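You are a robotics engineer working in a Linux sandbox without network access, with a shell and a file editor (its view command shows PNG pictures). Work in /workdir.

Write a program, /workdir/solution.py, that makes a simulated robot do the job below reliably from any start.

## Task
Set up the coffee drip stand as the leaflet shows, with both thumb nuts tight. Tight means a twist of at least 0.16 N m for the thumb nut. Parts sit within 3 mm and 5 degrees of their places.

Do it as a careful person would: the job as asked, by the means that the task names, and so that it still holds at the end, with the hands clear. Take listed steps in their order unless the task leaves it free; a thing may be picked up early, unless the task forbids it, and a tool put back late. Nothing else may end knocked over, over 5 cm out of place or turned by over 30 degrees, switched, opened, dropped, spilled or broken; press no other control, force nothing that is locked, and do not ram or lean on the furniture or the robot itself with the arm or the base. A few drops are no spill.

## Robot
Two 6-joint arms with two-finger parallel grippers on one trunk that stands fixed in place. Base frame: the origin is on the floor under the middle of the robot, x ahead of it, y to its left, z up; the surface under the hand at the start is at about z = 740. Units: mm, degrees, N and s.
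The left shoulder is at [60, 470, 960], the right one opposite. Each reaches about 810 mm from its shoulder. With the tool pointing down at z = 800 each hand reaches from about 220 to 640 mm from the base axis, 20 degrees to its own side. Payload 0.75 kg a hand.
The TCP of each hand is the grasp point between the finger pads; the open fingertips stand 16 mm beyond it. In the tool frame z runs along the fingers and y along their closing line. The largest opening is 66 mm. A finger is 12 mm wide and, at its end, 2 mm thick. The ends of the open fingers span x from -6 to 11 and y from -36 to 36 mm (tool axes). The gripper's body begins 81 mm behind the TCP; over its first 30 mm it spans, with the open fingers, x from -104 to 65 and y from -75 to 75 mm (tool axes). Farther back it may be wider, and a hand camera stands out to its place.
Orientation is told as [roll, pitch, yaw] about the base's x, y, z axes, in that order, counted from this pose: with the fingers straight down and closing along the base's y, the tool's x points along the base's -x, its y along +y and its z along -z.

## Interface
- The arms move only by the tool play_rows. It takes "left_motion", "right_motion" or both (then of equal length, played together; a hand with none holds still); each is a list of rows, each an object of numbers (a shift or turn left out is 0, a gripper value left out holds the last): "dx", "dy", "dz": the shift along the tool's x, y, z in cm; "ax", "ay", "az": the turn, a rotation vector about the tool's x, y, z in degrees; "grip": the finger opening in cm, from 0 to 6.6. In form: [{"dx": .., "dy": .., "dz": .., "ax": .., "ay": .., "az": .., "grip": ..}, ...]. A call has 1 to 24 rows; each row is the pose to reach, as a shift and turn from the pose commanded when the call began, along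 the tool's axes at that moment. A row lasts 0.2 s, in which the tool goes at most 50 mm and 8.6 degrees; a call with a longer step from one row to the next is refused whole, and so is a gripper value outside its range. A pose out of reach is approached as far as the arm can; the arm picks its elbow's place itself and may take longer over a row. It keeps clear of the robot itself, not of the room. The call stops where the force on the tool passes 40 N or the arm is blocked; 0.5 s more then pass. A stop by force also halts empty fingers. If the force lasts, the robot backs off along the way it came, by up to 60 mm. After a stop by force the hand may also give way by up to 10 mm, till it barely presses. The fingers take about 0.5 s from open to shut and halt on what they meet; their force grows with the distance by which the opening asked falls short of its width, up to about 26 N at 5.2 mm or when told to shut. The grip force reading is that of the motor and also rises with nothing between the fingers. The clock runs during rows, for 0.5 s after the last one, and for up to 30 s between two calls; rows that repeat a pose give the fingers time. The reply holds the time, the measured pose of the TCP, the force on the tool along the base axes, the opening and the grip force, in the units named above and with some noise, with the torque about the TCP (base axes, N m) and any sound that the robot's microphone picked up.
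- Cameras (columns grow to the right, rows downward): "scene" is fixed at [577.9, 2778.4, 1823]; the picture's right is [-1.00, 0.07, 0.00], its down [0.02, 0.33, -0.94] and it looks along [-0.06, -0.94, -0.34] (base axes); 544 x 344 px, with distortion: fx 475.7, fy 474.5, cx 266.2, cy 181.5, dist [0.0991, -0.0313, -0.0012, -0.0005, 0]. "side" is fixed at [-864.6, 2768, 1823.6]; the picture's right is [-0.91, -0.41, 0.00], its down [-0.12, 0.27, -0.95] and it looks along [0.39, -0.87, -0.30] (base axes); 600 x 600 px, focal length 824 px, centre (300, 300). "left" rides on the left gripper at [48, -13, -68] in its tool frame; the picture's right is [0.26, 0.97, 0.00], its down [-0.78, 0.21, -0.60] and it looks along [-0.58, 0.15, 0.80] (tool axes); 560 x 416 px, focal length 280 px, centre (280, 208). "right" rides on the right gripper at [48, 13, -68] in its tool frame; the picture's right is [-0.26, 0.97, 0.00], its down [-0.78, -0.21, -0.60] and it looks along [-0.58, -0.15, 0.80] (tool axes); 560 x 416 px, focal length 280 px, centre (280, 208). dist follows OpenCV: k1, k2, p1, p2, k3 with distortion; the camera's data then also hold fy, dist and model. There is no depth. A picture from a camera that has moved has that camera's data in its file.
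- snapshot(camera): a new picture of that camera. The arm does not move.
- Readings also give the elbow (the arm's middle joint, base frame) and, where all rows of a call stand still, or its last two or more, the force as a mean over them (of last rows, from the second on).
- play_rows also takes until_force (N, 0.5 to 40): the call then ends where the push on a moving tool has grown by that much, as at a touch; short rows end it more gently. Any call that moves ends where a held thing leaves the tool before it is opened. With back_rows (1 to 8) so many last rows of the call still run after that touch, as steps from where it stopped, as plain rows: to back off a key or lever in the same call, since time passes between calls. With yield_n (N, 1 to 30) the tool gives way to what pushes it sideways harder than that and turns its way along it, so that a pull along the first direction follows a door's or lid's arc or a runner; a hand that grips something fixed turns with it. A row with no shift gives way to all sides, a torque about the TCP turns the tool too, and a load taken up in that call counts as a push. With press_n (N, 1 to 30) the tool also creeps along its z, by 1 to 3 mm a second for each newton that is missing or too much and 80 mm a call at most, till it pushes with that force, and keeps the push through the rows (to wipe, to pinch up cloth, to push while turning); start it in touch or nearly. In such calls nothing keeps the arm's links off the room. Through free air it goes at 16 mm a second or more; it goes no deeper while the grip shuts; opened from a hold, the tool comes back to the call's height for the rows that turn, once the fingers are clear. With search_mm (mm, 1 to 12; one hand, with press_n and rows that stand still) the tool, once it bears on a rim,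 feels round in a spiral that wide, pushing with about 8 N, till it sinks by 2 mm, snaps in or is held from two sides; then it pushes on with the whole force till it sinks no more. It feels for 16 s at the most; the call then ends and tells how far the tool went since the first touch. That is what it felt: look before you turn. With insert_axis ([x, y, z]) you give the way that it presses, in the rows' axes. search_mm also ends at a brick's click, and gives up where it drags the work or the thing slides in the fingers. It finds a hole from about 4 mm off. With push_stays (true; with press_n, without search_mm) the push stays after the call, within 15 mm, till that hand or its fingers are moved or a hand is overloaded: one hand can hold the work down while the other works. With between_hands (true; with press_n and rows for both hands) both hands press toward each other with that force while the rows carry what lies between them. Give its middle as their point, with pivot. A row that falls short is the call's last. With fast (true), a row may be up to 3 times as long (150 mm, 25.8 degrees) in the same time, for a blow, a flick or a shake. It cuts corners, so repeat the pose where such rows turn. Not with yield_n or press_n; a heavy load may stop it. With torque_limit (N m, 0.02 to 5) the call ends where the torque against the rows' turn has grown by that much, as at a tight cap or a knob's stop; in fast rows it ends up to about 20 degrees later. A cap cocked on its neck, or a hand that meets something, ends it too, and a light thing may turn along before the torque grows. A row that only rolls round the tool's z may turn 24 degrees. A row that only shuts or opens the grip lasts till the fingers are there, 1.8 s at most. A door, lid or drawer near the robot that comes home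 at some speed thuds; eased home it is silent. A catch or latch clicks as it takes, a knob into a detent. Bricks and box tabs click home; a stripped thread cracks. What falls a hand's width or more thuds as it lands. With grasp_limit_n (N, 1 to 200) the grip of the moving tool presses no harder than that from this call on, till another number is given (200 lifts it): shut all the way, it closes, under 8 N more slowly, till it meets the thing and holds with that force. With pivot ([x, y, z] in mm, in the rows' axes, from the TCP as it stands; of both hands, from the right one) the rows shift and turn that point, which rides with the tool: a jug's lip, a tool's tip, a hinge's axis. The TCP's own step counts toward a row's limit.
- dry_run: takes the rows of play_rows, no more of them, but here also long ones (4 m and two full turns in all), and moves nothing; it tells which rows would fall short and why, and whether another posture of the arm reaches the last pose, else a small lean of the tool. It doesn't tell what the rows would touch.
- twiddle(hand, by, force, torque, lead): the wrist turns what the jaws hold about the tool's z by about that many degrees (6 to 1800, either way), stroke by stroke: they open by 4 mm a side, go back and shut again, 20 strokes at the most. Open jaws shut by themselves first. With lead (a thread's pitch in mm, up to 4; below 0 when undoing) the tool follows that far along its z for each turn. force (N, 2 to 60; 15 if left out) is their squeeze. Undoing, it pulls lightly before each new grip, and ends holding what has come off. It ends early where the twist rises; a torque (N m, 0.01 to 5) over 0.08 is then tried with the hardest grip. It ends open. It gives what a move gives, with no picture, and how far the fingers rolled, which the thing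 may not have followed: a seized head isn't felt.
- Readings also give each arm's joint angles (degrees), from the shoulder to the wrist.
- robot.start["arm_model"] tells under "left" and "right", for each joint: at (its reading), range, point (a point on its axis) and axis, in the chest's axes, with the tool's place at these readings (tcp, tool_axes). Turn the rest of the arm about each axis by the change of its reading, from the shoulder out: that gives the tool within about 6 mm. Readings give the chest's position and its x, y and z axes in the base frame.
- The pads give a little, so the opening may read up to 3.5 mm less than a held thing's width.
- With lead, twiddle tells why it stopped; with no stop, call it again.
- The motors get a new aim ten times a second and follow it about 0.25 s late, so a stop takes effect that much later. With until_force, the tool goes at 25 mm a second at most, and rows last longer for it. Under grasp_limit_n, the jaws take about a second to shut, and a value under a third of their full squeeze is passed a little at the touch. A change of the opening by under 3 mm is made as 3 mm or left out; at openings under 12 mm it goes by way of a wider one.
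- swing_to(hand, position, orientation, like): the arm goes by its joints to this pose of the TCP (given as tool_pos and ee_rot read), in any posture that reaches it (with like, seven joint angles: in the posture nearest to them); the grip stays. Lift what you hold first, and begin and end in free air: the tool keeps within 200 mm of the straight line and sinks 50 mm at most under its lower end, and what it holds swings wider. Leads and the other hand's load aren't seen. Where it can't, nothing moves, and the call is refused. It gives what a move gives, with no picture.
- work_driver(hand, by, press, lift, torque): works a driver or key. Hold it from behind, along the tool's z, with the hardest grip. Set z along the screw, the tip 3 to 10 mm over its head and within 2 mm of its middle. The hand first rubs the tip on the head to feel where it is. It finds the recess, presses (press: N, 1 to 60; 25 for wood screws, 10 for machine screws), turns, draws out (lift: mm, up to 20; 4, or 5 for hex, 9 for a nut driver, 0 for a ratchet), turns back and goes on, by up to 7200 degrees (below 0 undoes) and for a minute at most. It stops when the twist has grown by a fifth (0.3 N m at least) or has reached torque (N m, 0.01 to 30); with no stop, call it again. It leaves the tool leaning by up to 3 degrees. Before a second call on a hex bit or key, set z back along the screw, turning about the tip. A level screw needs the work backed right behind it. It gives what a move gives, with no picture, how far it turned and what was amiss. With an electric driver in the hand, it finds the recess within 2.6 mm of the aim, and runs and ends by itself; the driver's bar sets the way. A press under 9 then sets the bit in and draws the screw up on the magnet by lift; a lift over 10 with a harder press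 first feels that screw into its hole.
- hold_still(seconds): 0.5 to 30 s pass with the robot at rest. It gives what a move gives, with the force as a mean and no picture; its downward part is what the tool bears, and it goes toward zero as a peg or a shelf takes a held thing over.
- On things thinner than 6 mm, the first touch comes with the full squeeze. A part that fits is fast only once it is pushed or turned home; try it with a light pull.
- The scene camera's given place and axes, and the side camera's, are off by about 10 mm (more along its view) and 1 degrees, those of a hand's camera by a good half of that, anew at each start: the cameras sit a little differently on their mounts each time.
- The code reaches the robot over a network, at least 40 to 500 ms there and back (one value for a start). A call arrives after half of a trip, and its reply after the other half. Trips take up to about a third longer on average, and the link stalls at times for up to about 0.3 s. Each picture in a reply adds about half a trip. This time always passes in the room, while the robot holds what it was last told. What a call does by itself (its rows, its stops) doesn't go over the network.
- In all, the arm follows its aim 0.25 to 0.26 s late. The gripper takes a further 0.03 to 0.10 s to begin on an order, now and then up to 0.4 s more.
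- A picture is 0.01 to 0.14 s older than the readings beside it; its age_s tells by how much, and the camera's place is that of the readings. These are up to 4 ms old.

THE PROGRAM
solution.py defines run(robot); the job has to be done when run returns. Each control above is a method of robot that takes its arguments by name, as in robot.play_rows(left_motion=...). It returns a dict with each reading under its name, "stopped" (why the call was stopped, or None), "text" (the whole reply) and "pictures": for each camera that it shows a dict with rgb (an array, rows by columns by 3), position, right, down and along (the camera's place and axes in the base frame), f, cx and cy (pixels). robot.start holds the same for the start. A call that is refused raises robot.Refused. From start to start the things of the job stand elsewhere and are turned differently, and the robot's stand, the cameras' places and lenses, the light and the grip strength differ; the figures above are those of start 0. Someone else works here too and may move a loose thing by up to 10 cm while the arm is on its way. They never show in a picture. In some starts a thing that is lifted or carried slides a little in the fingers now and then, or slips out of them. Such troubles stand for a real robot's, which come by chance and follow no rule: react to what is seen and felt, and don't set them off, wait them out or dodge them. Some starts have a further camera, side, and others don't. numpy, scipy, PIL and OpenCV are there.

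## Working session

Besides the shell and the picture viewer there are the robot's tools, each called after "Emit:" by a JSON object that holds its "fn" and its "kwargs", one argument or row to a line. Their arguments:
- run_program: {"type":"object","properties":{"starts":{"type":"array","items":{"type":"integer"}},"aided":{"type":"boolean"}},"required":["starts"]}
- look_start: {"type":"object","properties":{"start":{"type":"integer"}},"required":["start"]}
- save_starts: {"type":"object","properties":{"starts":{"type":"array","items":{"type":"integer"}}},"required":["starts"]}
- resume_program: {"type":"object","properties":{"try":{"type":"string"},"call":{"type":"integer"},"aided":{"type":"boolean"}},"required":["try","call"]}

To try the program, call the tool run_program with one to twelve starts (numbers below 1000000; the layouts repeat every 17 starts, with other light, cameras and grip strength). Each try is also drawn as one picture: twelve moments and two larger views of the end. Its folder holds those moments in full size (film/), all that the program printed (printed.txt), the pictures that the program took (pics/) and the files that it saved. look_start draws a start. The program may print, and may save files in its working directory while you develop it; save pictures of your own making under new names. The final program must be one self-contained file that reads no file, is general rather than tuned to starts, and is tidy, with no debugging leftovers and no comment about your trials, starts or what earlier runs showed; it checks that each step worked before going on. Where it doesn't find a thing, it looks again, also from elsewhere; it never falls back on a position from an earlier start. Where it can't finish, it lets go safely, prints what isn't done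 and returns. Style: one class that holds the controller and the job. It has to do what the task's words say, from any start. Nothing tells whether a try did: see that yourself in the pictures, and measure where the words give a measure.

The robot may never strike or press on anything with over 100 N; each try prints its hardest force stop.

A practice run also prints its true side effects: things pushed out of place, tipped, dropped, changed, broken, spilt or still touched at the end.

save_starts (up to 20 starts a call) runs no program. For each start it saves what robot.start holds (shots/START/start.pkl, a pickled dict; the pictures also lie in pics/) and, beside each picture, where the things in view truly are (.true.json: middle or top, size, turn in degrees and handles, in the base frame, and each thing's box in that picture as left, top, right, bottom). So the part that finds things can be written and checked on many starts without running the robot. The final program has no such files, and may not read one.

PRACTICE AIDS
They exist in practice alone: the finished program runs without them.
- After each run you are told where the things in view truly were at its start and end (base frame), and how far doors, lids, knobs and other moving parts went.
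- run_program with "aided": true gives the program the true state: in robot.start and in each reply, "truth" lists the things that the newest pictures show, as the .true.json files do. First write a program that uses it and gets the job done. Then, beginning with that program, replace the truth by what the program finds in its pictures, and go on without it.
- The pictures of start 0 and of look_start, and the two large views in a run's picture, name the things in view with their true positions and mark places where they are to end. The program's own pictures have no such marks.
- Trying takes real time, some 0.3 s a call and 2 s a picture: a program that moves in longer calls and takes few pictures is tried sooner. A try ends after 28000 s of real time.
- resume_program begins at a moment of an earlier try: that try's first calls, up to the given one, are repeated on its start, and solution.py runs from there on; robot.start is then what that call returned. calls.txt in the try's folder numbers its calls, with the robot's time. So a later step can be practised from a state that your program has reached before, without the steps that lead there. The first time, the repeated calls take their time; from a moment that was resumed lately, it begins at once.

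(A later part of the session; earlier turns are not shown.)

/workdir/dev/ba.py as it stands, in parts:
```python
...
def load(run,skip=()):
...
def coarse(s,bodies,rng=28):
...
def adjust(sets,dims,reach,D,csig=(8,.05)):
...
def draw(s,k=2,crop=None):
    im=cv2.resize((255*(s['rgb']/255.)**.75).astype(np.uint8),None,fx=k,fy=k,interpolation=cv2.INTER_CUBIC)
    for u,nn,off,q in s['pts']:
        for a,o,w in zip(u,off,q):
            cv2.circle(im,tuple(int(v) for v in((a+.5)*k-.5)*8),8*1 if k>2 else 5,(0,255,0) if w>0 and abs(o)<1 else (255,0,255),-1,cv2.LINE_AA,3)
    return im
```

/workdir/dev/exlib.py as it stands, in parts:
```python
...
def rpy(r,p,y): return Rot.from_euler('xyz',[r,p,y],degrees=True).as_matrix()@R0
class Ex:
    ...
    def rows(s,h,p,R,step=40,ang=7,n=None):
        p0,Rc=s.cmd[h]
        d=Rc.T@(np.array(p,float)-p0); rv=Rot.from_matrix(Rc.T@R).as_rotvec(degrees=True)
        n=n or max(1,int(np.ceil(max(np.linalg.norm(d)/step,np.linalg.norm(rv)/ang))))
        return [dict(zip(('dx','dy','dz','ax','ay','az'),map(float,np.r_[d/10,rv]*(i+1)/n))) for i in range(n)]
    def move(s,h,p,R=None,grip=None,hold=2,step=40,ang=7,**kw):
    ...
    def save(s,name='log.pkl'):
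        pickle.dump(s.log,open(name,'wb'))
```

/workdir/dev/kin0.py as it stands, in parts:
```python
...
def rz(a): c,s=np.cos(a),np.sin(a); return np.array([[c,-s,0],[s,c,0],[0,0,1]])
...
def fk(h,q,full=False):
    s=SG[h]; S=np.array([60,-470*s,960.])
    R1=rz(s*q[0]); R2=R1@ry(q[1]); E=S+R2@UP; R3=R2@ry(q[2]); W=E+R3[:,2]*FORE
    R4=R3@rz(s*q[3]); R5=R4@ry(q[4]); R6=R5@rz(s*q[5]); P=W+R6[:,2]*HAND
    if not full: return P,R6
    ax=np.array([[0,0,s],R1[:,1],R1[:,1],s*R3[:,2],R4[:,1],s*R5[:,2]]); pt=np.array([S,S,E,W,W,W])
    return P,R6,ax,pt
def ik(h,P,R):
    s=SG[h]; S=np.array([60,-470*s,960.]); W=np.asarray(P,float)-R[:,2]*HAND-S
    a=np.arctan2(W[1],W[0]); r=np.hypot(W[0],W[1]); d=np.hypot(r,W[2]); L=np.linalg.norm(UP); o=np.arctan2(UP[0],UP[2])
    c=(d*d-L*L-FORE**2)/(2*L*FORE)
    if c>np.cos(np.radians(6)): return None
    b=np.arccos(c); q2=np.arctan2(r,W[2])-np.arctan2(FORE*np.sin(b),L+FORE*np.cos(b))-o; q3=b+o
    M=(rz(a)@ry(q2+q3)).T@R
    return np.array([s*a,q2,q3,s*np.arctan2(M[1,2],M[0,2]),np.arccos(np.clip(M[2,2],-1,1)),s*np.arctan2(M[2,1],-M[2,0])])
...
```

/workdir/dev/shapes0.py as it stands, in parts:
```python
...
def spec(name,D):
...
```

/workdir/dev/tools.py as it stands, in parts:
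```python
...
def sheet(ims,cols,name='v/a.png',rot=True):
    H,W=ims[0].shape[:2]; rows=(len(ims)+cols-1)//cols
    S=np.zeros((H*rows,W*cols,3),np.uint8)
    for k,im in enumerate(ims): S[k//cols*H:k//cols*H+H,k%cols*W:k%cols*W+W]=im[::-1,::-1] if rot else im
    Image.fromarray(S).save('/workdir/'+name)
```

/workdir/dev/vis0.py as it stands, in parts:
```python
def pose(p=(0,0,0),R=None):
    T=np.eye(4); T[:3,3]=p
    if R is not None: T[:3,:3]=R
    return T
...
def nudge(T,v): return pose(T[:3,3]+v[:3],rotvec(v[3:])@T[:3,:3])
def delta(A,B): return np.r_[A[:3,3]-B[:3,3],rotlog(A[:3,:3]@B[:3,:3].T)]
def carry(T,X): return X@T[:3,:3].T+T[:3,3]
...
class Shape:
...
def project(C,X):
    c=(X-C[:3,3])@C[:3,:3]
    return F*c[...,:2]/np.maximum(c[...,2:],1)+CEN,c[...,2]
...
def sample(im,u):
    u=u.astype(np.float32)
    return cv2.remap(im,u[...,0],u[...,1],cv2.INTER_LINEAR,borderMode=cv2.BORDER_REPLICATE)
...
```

View /workdir/v/a.png

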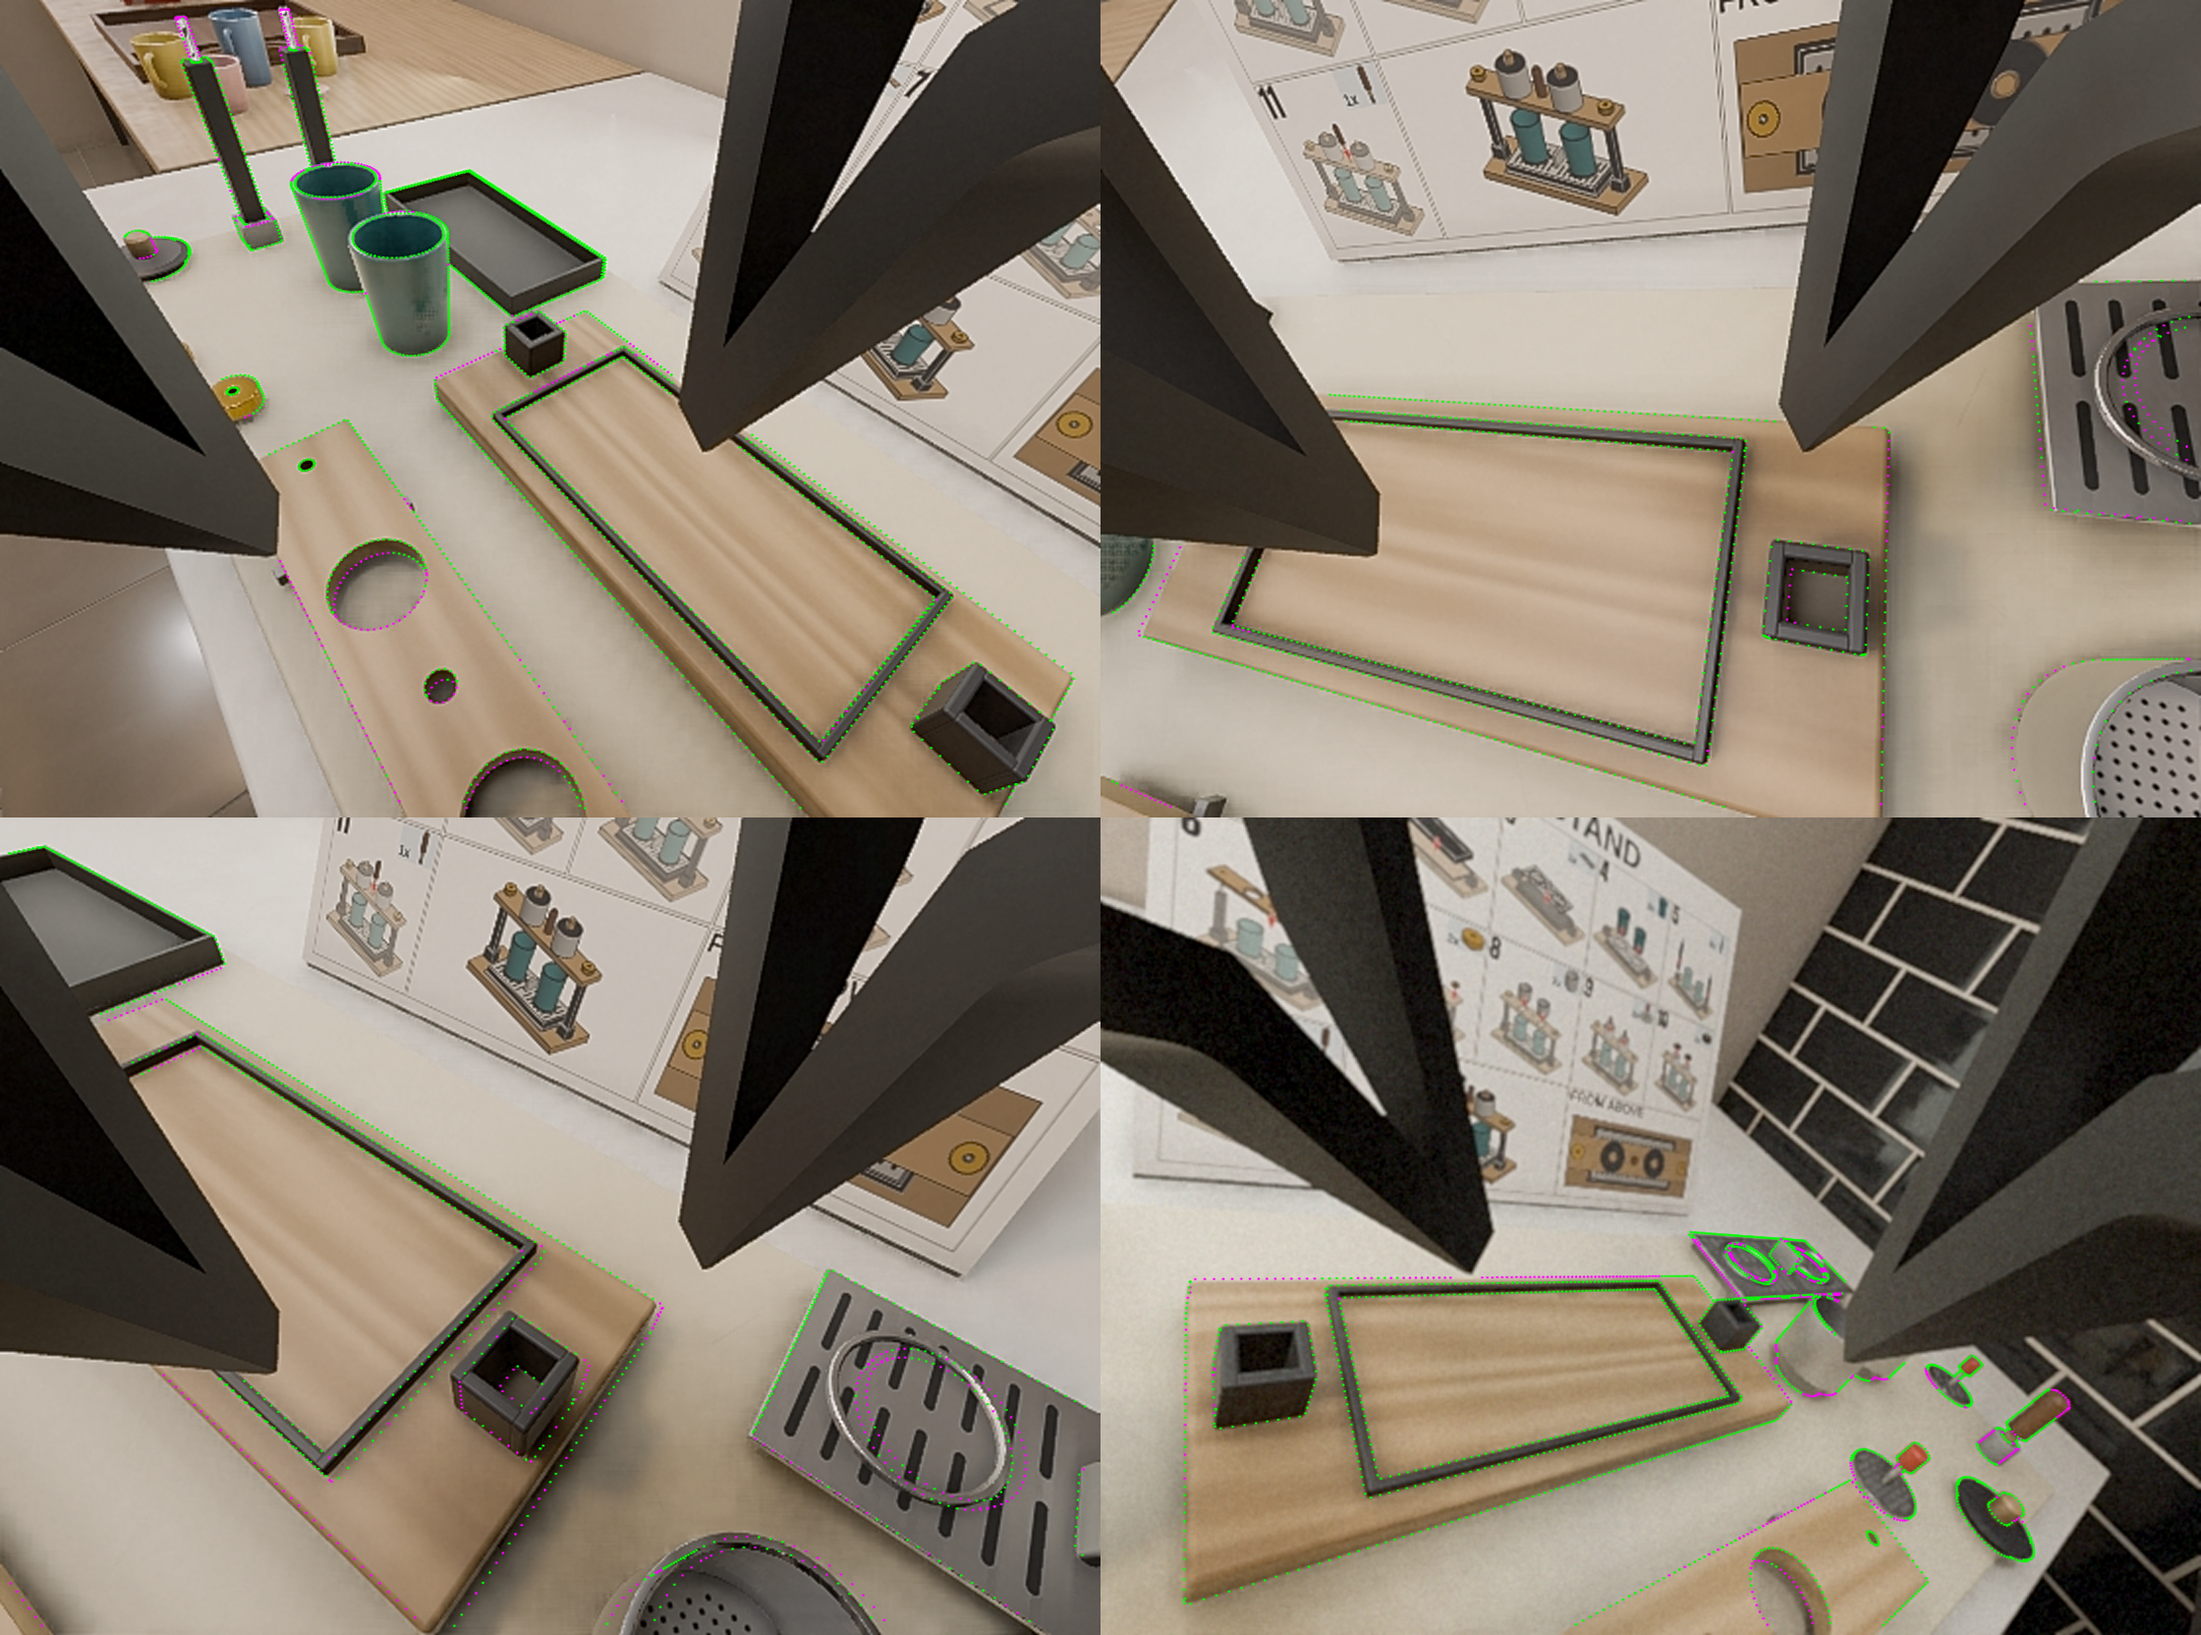

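```bash
cd /workdir; cat > /tmp/m.py <<'E'
exec(open('dev/ba.py').read())
S,B,D=pickle.load(open('/tmp/s3.pkl','rb'))
D.update(gry=52,gz=16)
sets=[(S,B)]
for run in('004_start15','004_start2'):
    S,B=load(run)
    if '15' in run: B=[b for b in B if b['kind']!='cup']
    B[0]['sig']=[.3,.3,.1,.001,.001,.001]
    bodies=[(Shape(**spec(b['kind'],D)),b['T']) for b in B]
    for s in S: coarse(s,bodies)
    sets.append((S,B))
dims='bx by bz fx fy ft fz sy so sz rh rhy rsy rs rm gry gr gz'.split()
for reach in(8,6,4,3,2): adjust(sets,dims,reach,D)
print({k:round(float(D[k]),2) for k in dims})
pickle.dump((sets,D),open('/tmp/s3b.pkl','wb'))
E
python3 /tmp/m.py
cat > dev/kfit.py <<'E'
from scipy.optimize import least_squares
def readq(s):
    return s['q'] if ik(s['h'],s['P'],s['R']) is None else ik(s['h'],s['P'],s['R'])
def gravity(h,q):
    P,R,ax,pt=fk(h,q,True)
    m=[(pt[1]+pt[2])/2,(pt[2]+pt[3])/2,pt[4]+R[:,2]*90+R[:,0]*8]; w=[.8,.8,.9]; first=[1,2,5]
    return np.array([sum(wi*np.cross(mi-pt[j],[0,0,-9.81])@ax[j] for mi,wi,f in zip(m,w,first) if j<=f)/1000 for j in range(6)])
def nominal_mount(s): return inv(pose(s['P'],s['R']))@s['T0']
def predict(s,x,M0):
    h=s['h']; q=s['qq']; g=s['g']
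    dq=x[6:12]+np.r_[0,x[12:16]*g[1:5],0]
    A=pose(*fk(h,q+dq))@inv(pose(*fk(h,q)))@s['T0']@inv(M0)
    return A@nudge(M0,x[:6])
def kfit(V):
    M0=nominal_mount(V[0])
    for s in V: s['qq']=readq(s); s['g']=gravity(s['h'],s['qq'])
    sig=np.r_[[4]*3,[.01]*3,[.04]*6,.01,.01,.05,.05]
    def res(x): return np.r_[np.concatenate([delta(s['T'],predict(s,x,M0))/np.r_[[1.5]*3,[.005]*3] for s in V]),x/sig]
    x=least_squares(res,np.zeros(16),loss='soft_l1',x_scale=sig).x
    return x,M0
E
cat > /tmp/m.py <<'E'
exec(open('dev/ba.py').read()); exec(open('dev/kfit.py').read())
sets,D=pickle.load(open('/tmp/s3b.pkl','rb'))
for S,B in sets:
  for h in('right','left'):
    V=[s for s in S if s['h']==h and s['H'][0,0]>30]
    x,M0=kfit(V)
    raw=np.array([delta(s['T'],s['T0'])*np.r_[1,1,1,[57.3]*3] for s in V])
    E=np.array([delta(s['T'],predict(s,x,M0))*np.r_[1,1,1,[57.3]*3] for s in V])
    print(h,len(V),'raw',np.median(raw,0),'mount',x[:3],np.degrees(x[3:6]),'off',np.degrees(x[6:12]),'sag',np.degrees(x[12:]))
    print('    resid mad',np.median(abs(E),0)*1.48,'max',abs(E).max(0))
E
python3 /tmp/m.py
```

```text
reach 8 n 188657 mad 0.479 in1 0.696
reach 6 n 189204 mad 0.375 in1 0.772
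reach 4 n 185497 mad 0.331 in1 0.817
reach 3 n 182931 mad 0.309 in1 0.836
reach 2 n 179983 mad 0.289 in1 0.85
{'bx': 58.79, 'by': 149.48, 'bz': 18.59, 'fx': 49.92, 'fy': 102.85, 'ft': 3.73, 'fz': 4.23, 'sy': 130.22, 'so': 13.05, 'sz': 22.32, 'rh': 20.46, 'rhy': 52.04, 'rsy': 130.11, 'rs': 3.64, 'rm': 5.82, 'gry': 52.02, 'gr': 27.88, 'gz': 14.61}
right 28 raw [  0.8   -2.45 -10.86   0.51  -2.09   2.49] mount [ 2.08 -8.57  9.87] [-0.1   0.17 -0.03] off [ 0.86 -1.08  0.99 -0.77 -1.87 -1.76] sag [ 0.05 -0.08  0.36  0.07]
    resid mad [0.71 1.1  1.13 0.2  0.15 0.14] max [ 3.77 11.21  3.58  1.9   1.69  0.64]
left 28 raw [-2.68 -0.2   4.55 -0.15  0.93  2.35] mount [ 3.48 -0.48 -1.74] [-0.71  0.37 -0.09] off [-0.33 -0.27 -0.12  1.23  0.24  1.83] sag [ 0.02 -0.02  0.17  0.26]
    resid mad [0.9  0.55 0.58 0.13 0.2  0.05] max [1.98 2.65 2.54 0.53 0.69 0.14]
right 28 raw [-7.67 -2.01  2.26 -2.61 -0.28 -1.02] mount [ 7.21 -1.87 -2.57] [-0.2   0.31  0.16] off [ 1.12  0.21 -0.11 -2.83  1.    2.93] sag [-0.   -0.15  0.32  0.28]
    resid mad [0.78 1.2  1.07 0.15 0.16 0.17] max [6.06 5.62 4.79 2.42 1.91 0.77]
left 28 raw [2.57 7.39 3.78 0.13 3.22 2.08] mount [ 1.72  5.45 -4.54] [ 0.37  0.48 -0.15] off [-0.76  1.33 -0.61  1.2   2.37  1.68] sag [-0.05 -0.19 -0.08  0.03]
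    resid mad [1.25 1.32 0.79 0.2  0.27 0.12] max [2.27 3.42 3.32 0.37 0.56 0.3 ]
right 27 raw [ 1.44  3.01  1.43 -1.34 -0.7   3.76] mount [-5.85  2.25 -1.58] [-0.34  0.28 -0.16] off [ 0.56  0.09 -0.83 -1.63  0.66 -2.75] sag [ 0.    0.19 -0.21  0.21]
    resid mad [1.   0.54 0.97 0.19 0.2  0.1 ] max [ 1.76  3.26 11.77  0.69  1.27  0.7 ]
left 28 raw [-2.94 -9.61  2.96 -0.62 -1.48  1.3 ] mount [ 1.09 -6.4  -0.96] [ 0.42 -0.99 -0.02] off [ 0.58 -0.47  0.41 -0.73 -1.04  1.67] sag [ 0.03 -0.05  0.21  0.19]
    resid mad [0.81 0.82 1.06 0.09 0.17 0.14] max [2.13 2.68 2.69 0.76 0.64 0.41]
```

```bash
cd /workdir; cat > /tmp/m.py <<'E'
exec(open('dev/ba.py').read()); exec(open('dev/kfit.py').read())
sets,D=pickle.load(open('/tmp/s3b.pkl','rb'))
S,B=load('005_start7'); B[0]['sig']=[.3,.3,.1,.001,.001,.001]
bodies=[(Shape(**spec(b['kind'],D)),b['T']) for b in B]
for s in S: coarse(s,bodies,40)
for reach in(8,5,3): adjust([(S,B)],[],reach,D)
sets.append((S,B))
def reinit():
  for S,B in sets:
    for h in('right','left'):
      V=[s for s in S if s['h']==h]; x,M0=kfit([s for s in V if s['H'][0,0]>30])
      for s in V:
        s['qq']=readq(s); s['g']=gravity(h,s['qq']); s['Tk']=predict(s,x,M0); s['T']=s['Tk'].copy(); s['x']=x;s['M0']=M0
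        s['Traw']=s.get('Traw',s['T0'])
for it in range(2):
  reinit()
  for reach in(6,4,3): adjust(sets[3:],[],reach,D)
reinit()
dims=[k for k in D if k not in('si','pt','dtop','ltop','ntop','ptop','btop','cz','kz','pz','gtz','lp')]
for reach in(5,4,3,3,2,2): sd=adjust(sets,dims,reach,D)
print(' '.join(f'{k}={D[k]:.2f}' for k in dims))
pickle.dump((sets,D),open('/tmp/s3c.pkl','wb'))
S=sets[3][0]
sheet([draw(S[i],3)[c[1]*3:c[1]*3+480,c[0]*3:c[0]*3+480] for i,c in((1,(200,120)),(5,(180,10)),(9,(170,40)),(13,(170,25)),(18,(220,90)),(21,(280,70)),(25,(220,80)),(32,(200,70)))],4)
E
python3 /tmp/m.py
```

```text
reach 8 n 24236 mad 1.383 in1 0.409
reach 5 n 23932 mad 0.882 in1 0.533
reach 3 n 22938 mad 0.667 in1 0.62
reach 6 n 25447 mad 0.917 in1 0.527
reach 4 n 25514 mad 0.609 in1 0.637
reach 3 n 25035 mad 0.517 in1 0.682
reach 6 n 26343 mad 0.679 in1 0.608
reach 4 n 25884 mad 0.506 in1 0.678
reach 3 n 25381 mad 0.453 in1 0.707
reach 5 n 214351 mad 0.312 in1 0.818
reach 4 n 215523 mad 0.287 in1 0.846
reach 3 n 214008 mad 0.27 in1 0.863
reach 3 n 212630 mad 0.265 in1 0.866
reach 2 n 207964 mad 0.248 in1 0.88
reach 2 n 208238 mad 0.245 in1 0.879
bx=58.58 by=149.23 bz=18.66 fx=49.77 fy=102.74 ft=3.73 fz=4.24 sy=130.06 so=13.00 sz=22.41 rx=29.12 ry=147.90 rh=20.50 rhy=52.01 rs=3.68 rsy=130.05 rm=5.83 px=44.02 py=97.52 gx=39.71 gy=92.76 gz=15.19 gr=27.15 gry=51.86 grt=0.01 grz=2.12 gtx=15.65 gty=1.77 kr0=22.29 kr1=28.83 kt=2.93 cr=27.87 ct=1.88 cs=17.36 csz=15.90 cb=15.86 dr=24.05 dz=2.21 dk=6.70 dkz=22.94 ds=3.18 lr=29.10 lz0=7.15 lz1=7.15 lr2=22.48 lz2=11.51 lk=9.02 nr=13.74 nz=6.32 nc=7.53 nh=3.25 pw=7.53 ph=129.53 pr=1.57 ho=13.38 hz=20.18 br=8.83 bz0=31.28 bs=6.60 bh=11.78 bhz=21.44
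```

View /workdir/v/a.png

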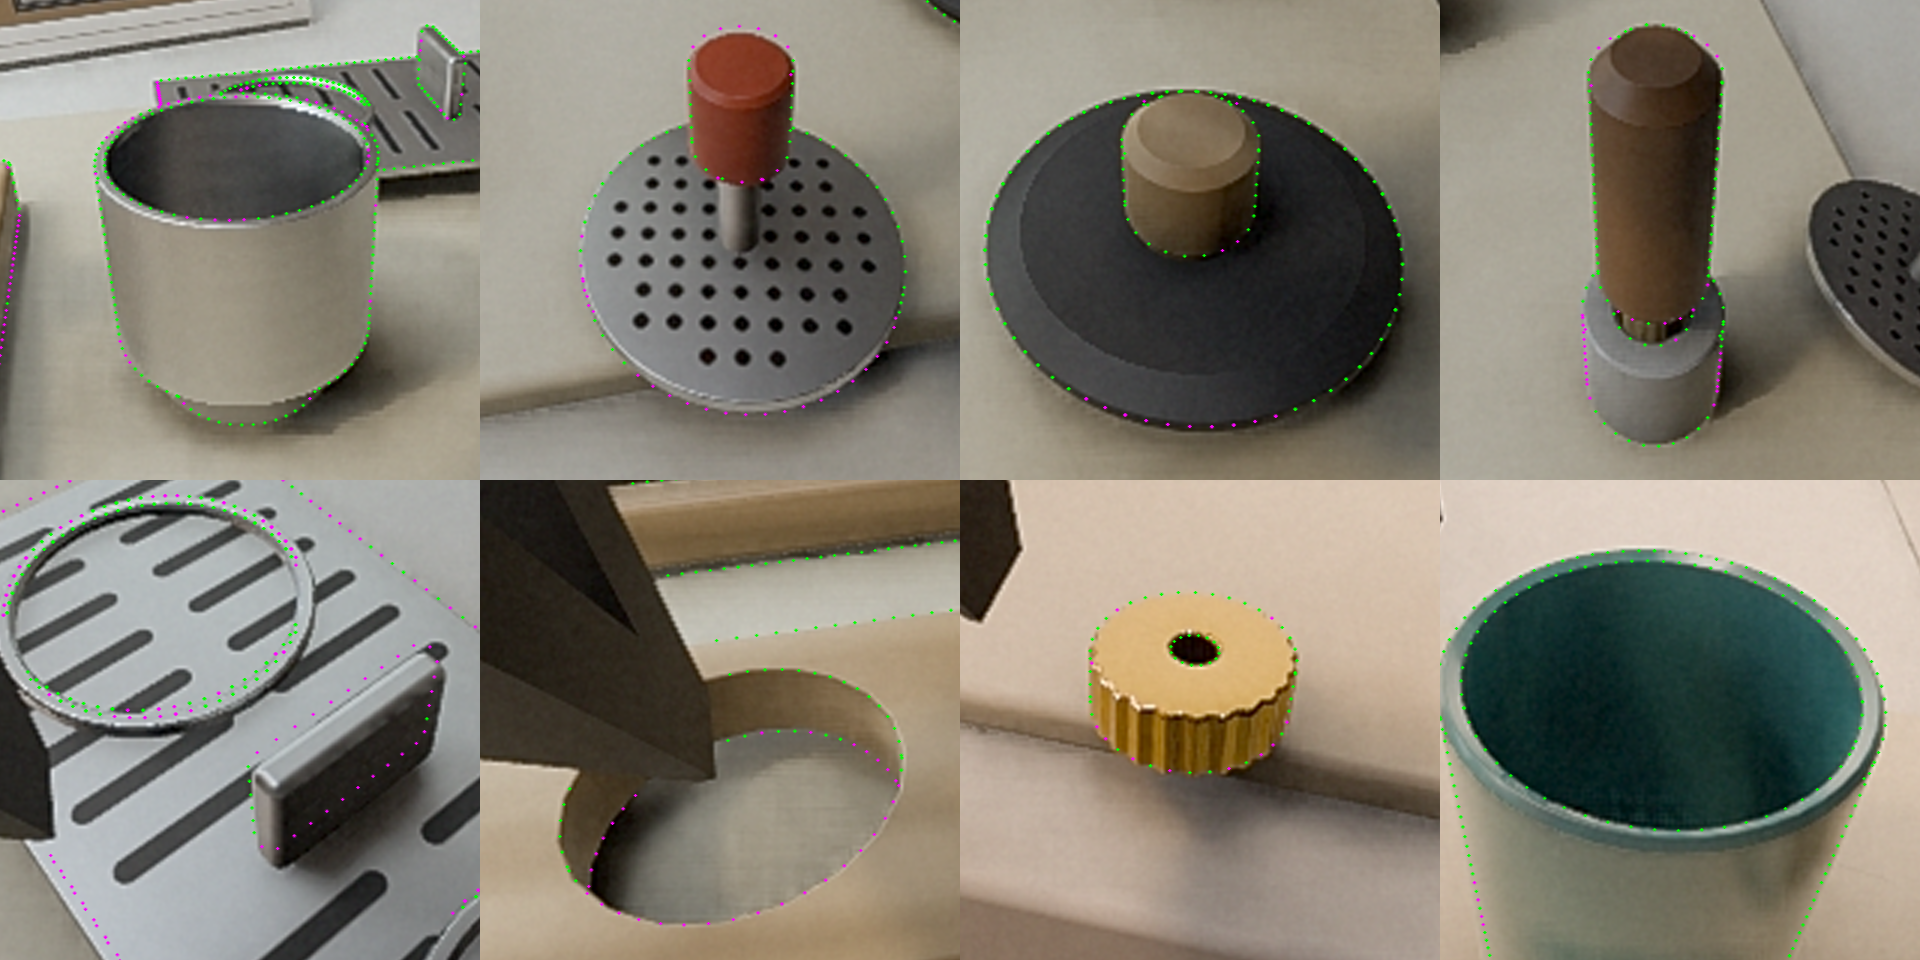

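```bash
cd /workdir; cat > /tmp/m.py <<'E'
exec(open('dev/ba.py').read()); exec(open('dev/kfit.py').read())
sets,D=pickle.load(open('/tmp/s3c.pkl','rb'))
def ortho(s,T,z,xr,yr,k=4):
    y,x=np.meshgrid(np.arange(-yr,yr,1/k),np.arange(-xr,xr,1/k)); u,d=project(s['T'],carry(T,np.stack([x,y,0*x+z],-1)))
    ok=(sample(s['free'].astype(np.float32),u)>.9)&(u[...,0]>0)&(u[...,0]<559)&(u[...,1]>0)&(u[...,1]<415)
    return sample(s['im'],u),ok
S,B=sets[0]; g=[b for b in B if b['kind']=='grid'][0]
V=[s for s in S if s['h']=='right' and s['H'][0,0]>100]
for z in range(6,18):
    O=[ortho(s,g['T'],z,50,104,2) for s in V]; A=sum(o*k[...,None] for o,k in O)/(1e-6+sum(k for o,k in O))[...,None]
    print(z,round(float(abs(np.diff(A[25:-25,25:-25,1],axis=1)).__pow__(2).mean()*1e4),2),end='; ')
O=[ortho(s,g['T'],12,50,104,5) for s in V]; A=sum(o*k[...,None] for o,k in O)/(1e-6+sum(k for o,k in O))[...,None]
im=np.clip(A*255,0,255).astype(np.uint8)
for y in range(-100,101,10): im[:10,int((y+104)*5)]=255,0,0
for x in range(-40,41,10): im[int((x+50)*5),:10]=255,0,0
S7=sets[3][0]
c=cv2.resize((255*(S7[17]['rgb'][::-1,::-1][150:320,20:374]/255.)**.6).astype(np.uint8),(1040,500),interpolation=cv2.INTER_CUBIC)
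sheet([im,c],1,rot=False)
print()
for S,B in sets[:3]:
  for h in('right','left'):
    V=[s for s in S if s['h']==h]; x,M0=kfit([s for s in V if s['H'][0,0]>30]); R=[]
    for a,s in zip(V,V[1:]):
        if s['H'][0,0]<100: continue
        P,Rr,ax,pt=fk(h,s['qq'],True); J=np.r_[np.cross(ax,s['T'][:3,3]-pt).T,ax.T]
        e=np.degrees(np.linalg.solve(J,delta(s['T'],predict(s,x,M0)))); R.append(np.r_[e,np.sign(s['qq']-a['qq']),np.sign(s['g'])])
    R=np.array(R); print(h,len(R),'mad',1.48*np.median(abs(R[:,:6]),0),'vs dir',np.median(R[:,:6]*R[:,6:12],0),'vs g',np.median(R[:,3:5]*R[:,15:17],0))
E
python3 /tmp/m.py
```

```text
6 4.19; 7 4.65; 8 5.33; 9 6.25; 10 7.48; 11 9.05; 12 11.41; 13 15.02; 14 18.72; 15 19.75; 16 17.98; 17 15.6; 
right 27 mad [0.15 0.13 0.19 0.18 0.23 0.31] vs dir [ 0.03 -0.02 -0.03  0.09 -0.04  0.03] vs g [-0.08  0.02]
left 27 mad [0.09 0.14 0.17 0.14 0.21 0.08] vs dir [ 0.03  0.   -0.03  0.02 -0.02  0.  ] vs g [-0.01  0.07]
right 26 mad [0.05 0.09 0.2  0.08 0.2  0.11] vs dir [ 0.    0.01  0.11 -0.01  0.05  0.03] vs g [-0.03  0.03]
left 27 mad [0.19 0.21 0.42 0.22 0.42 0.38] vs dir [-0.03  0.11  0.   -0.07  0.09  0.02] vs g [0.08 0.02]
right 26 mad [0.02 0.1  0.28 0.1  0.28 0.1 ] vs dir [ 0.    0.03  0.05 -0.02  0.03  0.04] vs g [ 0.02 -0.03]
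left 27 mad [0.07 0.23 0.4  0.17 0.28 0.27] vs dir [ 0.   -0.05 -0.1  -0.02 -0.03 -0.03] vs g [0.03 0.01]
```

View /workdir/v/a.png

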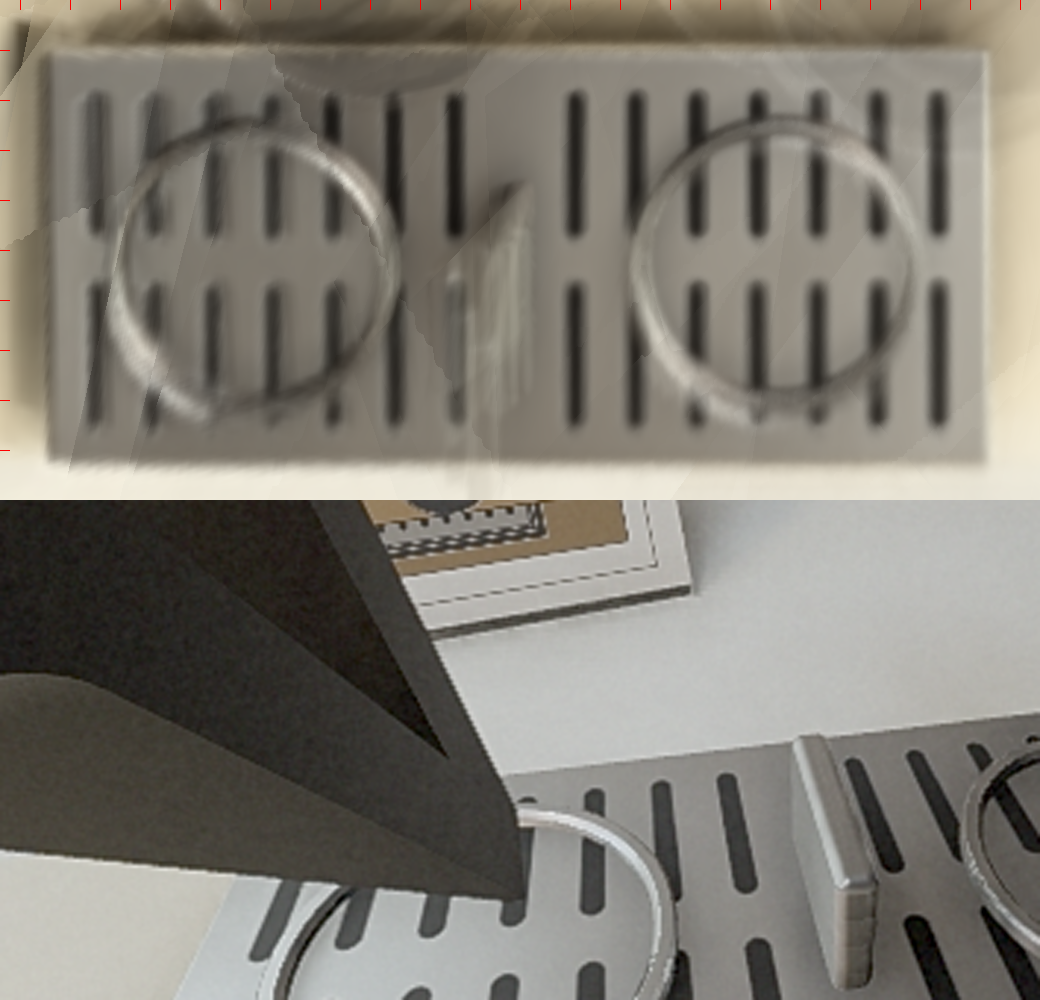

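```bash
cd /workdir; cat > dev/ex4.py <<'E'
def run(robot):
    e=Ex(robot); h='right'; out=open('out.txt','w')
    def show(tag,rep):
        q=ik(h,rep[h+'_tool_pos'],rpy(*rep[h+'_ee_rot'])); qc=ik(h,*e.cmd[h])
        print(tag,'t',rep['t'],'cmd',np.round(e.cmd[h][0]-P,1),'got',np.round(rep[h+'_tool_pos']-P,1),'dq',np.round(np.degrees(q-qc),2),'F',rep.get(h+'_mean force'),file=out)
    try:
        P=np.array([500,-120,900.]); R=rz(.6)@rpy(0,-15,0)
        show('go',e.move(h,P,R))
        for i in range(4): show('hold',robot.hold_still(seconds=1.5))
        for z in (-2,-4,-6,-8,-10,-12,-14,-12,-10,-8,-6,-4,-2,0,2,4,6,8): show('z',e.move(h,P+[0,0,z],hold=1))
        for k in range(3):
            e.move(h,P+[[0,0,50],[-40,0,-30],[0,-40,30]][k]); rep=e.move(h,P); show('back',rep)
            # joint-space dither
            qc=ik(h,P,R); rows=[]
            for a in (1,-.85,.7,-.55,.4,-.25,0,0):
                p,r=fk(h,qc+np.radians([.6,1.5,-1.2,.6,.7,.6])*a); rows+=e.rows(h,p,r,n=1)
            show('dither',robot.play_rows(right_motion=rows))
        e.move(h,P+[0,0,50]); rep=e.move(h,P)
        for i in range(6):
            rep=e.move(h,e.cmd[h][0]+P-rep[h+'_tool_pos'],R@rpy(*rep[h+'_ee_rot']).T@e.cmd[h][1],hold=1); show('iter',rep)
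    finally: e.save()
E
cat dev/exlib.py dev/kin0.py dev/ex4.py > solution.py
```

```text
(no output)
```

Emit:
{"fn": "run_program", "kwargs": {
  "starts": [2,3]
}}

```text
start 2: the program ran to its end; ended at 52 s after 40 calls; force stops 0; side effects: none; picture: runs/006_start2/film.png
truly, at the start (base frame, mm): drip pan middle [632.0, 255.0, 757.0], turned -90.0 degrees; drip grid middle [638.0, -325.0, 766.0], turned -90.0 degrees; stand bridge middle [418.0, -35.0, 762.0], turned -90.0 degrees; coffee brush middle [420.0, -410.0, 787.0], turned -90.0 degrees; coffee beaker middle [514.0, 199.0, 785.0], turned -100.0 degrees; filter cup middle [607.0, -484.0, 773.0], turned -171.0 degrees; press disc middle [534.0, -249.0, 767.0], turned 13.0 degrees; filter lid middle [482.0, -441.0, 761.0], turned -74.0 degrees; stand post middle [480.0, 365.0, 825.0], turned -90.0 degrees; coffee beaker middle [382.0, 343.0, 785.0], turned 87.0 degrees; filter cup middle [482.0, -349.0, 777.0], turned 154.0 degrees; press disc middle [363.0, -316.0, 766.0], turned -91.0 degrees; filter lid middle [376.0, 248.0, 761.0], turned -81.0 degrees; stand post middle [545.0, 365.0, 825.0], turned -90.0 degrees; thumb nut middle [419.0, 158.0, 755.0], turned -135.0 degrees; thumb nut middle [360.0, 163.0, 749.0], turned 126.0 degrees
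truly, at the end (base frame, mm): drip pan middle [632.0, 255.0, 757.0], turned -90.0 degrees; drip grid middle [638.0, -325.0, 766.0], turned -90.0 degrees; stand bridge middle [418.0, -35.0, 762.0], turned -90.0 degrees; coffee brush middle [420.0, -410.0, 787.0], turned -90.0 degrees; coffee beaker middle [514.0, 199.0, 785.0], turned -100.0 degrees; filter cup middle [607.0, -484.0, 773.0], turned -171.0 degrees; press disc middle [534.0, -249.0, 767.0], turned 13.0 degrees; filter lid middle [482.0, -441.0, 761.0], turned -74.0 degrees; stand post middle [480.0, 365.0, 825.0], turned -90.0 degrees; coffee beaker middle [382.0, 343.0, 785.0], turned 87.0 degrees; filter cup middle [482.0, -349.0, 777.0], turned 154.0 degrees; press disc middle [363.0, -316.0, 766.0], turned -91.0 degrees; filter lid middle [376.0, 248.0, 761.0], turned -81.0 degrees; stand post middle [545.0, 365.0, 825.0], turned -90.0 degrees; thumb nut middle [419.0, 158.0, 755.0], turned -135.0 degrees; thumb nut middle [360.0, 163.0, 749.0], turned 126.0 degrees

start 3: the program ran to its end; ended at 51 s after 40 calls; force stops 0; side effects: none; picture: runs/006_start3/film.png
truly, at the start (base frame, mm): drip pan middle [532.0, 305.0, 757.0], turned -90.0 degrees; drip grid middle [538.0, -275.0, 766.0], turned -90.0 degrees; stand bridge middle [318.0, 15.0, 762.0], turned -90.0 degrees; coffee brush middle [320.0, -360.0, 787.0], turned -90.0 degrees; coffee beaker middle [422.0, 230.0, 785.0], turned -90.0 degrees; filter cup middle [430.0, -195.0, 777.0], turned -90.0 degrees; press disc middle [340.0, -190.0, 767.0], turned -90.0 degrees; filter lid middle [288.0, -271.0, 761.0], turned -55.0 degrees; stand post middle [380.0, 415.0, 825.0], turned -90.0 degrees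; coffee beaker middle [422.0, 320.0, 785.0], turned -90.0 degrees; filter cup middle [430.0, -283.0, 777.0], turned -90.0 degrees; press disc middle [383.0, -404.0, 767.0], turned -161.0 degrees; filter lid middle [299.0, 422.0, 761.0], turned -107.0 degrees; stand post middle [445.0, 415.0, 825.0], turned -90.0 degrees; thumb nut middle [282.0, 283.0, 755.0], turned 145.0 degrees; thumb nut middle [305.0, 226.0, 755.0], turned 39.0 degrees
truly, at the end (base frame, mm): drip pan middle [532.0, 305.0, 757.0], turned -90.0 degrees; drip grid middle [538.0, -275.0, 766.0], turned -90.0 degrees; stand bridge middle [318.0, 15.0, 762.0], turned -90.0 degrees; coffee brush middle [320.0, -360.0, 787.0], turned -90.0 degrees; coffee beaker middle [422.0, 230.0, 785.0], turned -90.0 degrees; filter cup middle [430.0, -195.0, 777.0], turned -90.0 degrees; press disc middle [340.0, -190.0, 767.0], turned -90.0 degrees; filter lid middle [288.0, -271.0, 761.0], turned -55.0 degrees; stand post middle [380.0, 415.0, 825.0], turned -90.0 degrees; coffee beaker middle [422.0, 320.0, 785.0], turned -90.0 degrees; filter cup middle [430.0, -283.0, 777.0], turned -90.0 degrees; press disc middle [383.0, -404.0, 767.0], turned -161.0 degrees; filter lid middle [299.0, 422.0, 761.0], turned -107.0 degrees; stand post middle [445.0, 415.0, 825.0], turned -90.0 degrees; thumb nut middle [282.0, 283.0, 755.0], turned 145.0 degrees; thumb nut middle [305.0, 226.0, 755.0], turned 39.0 degrees
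```

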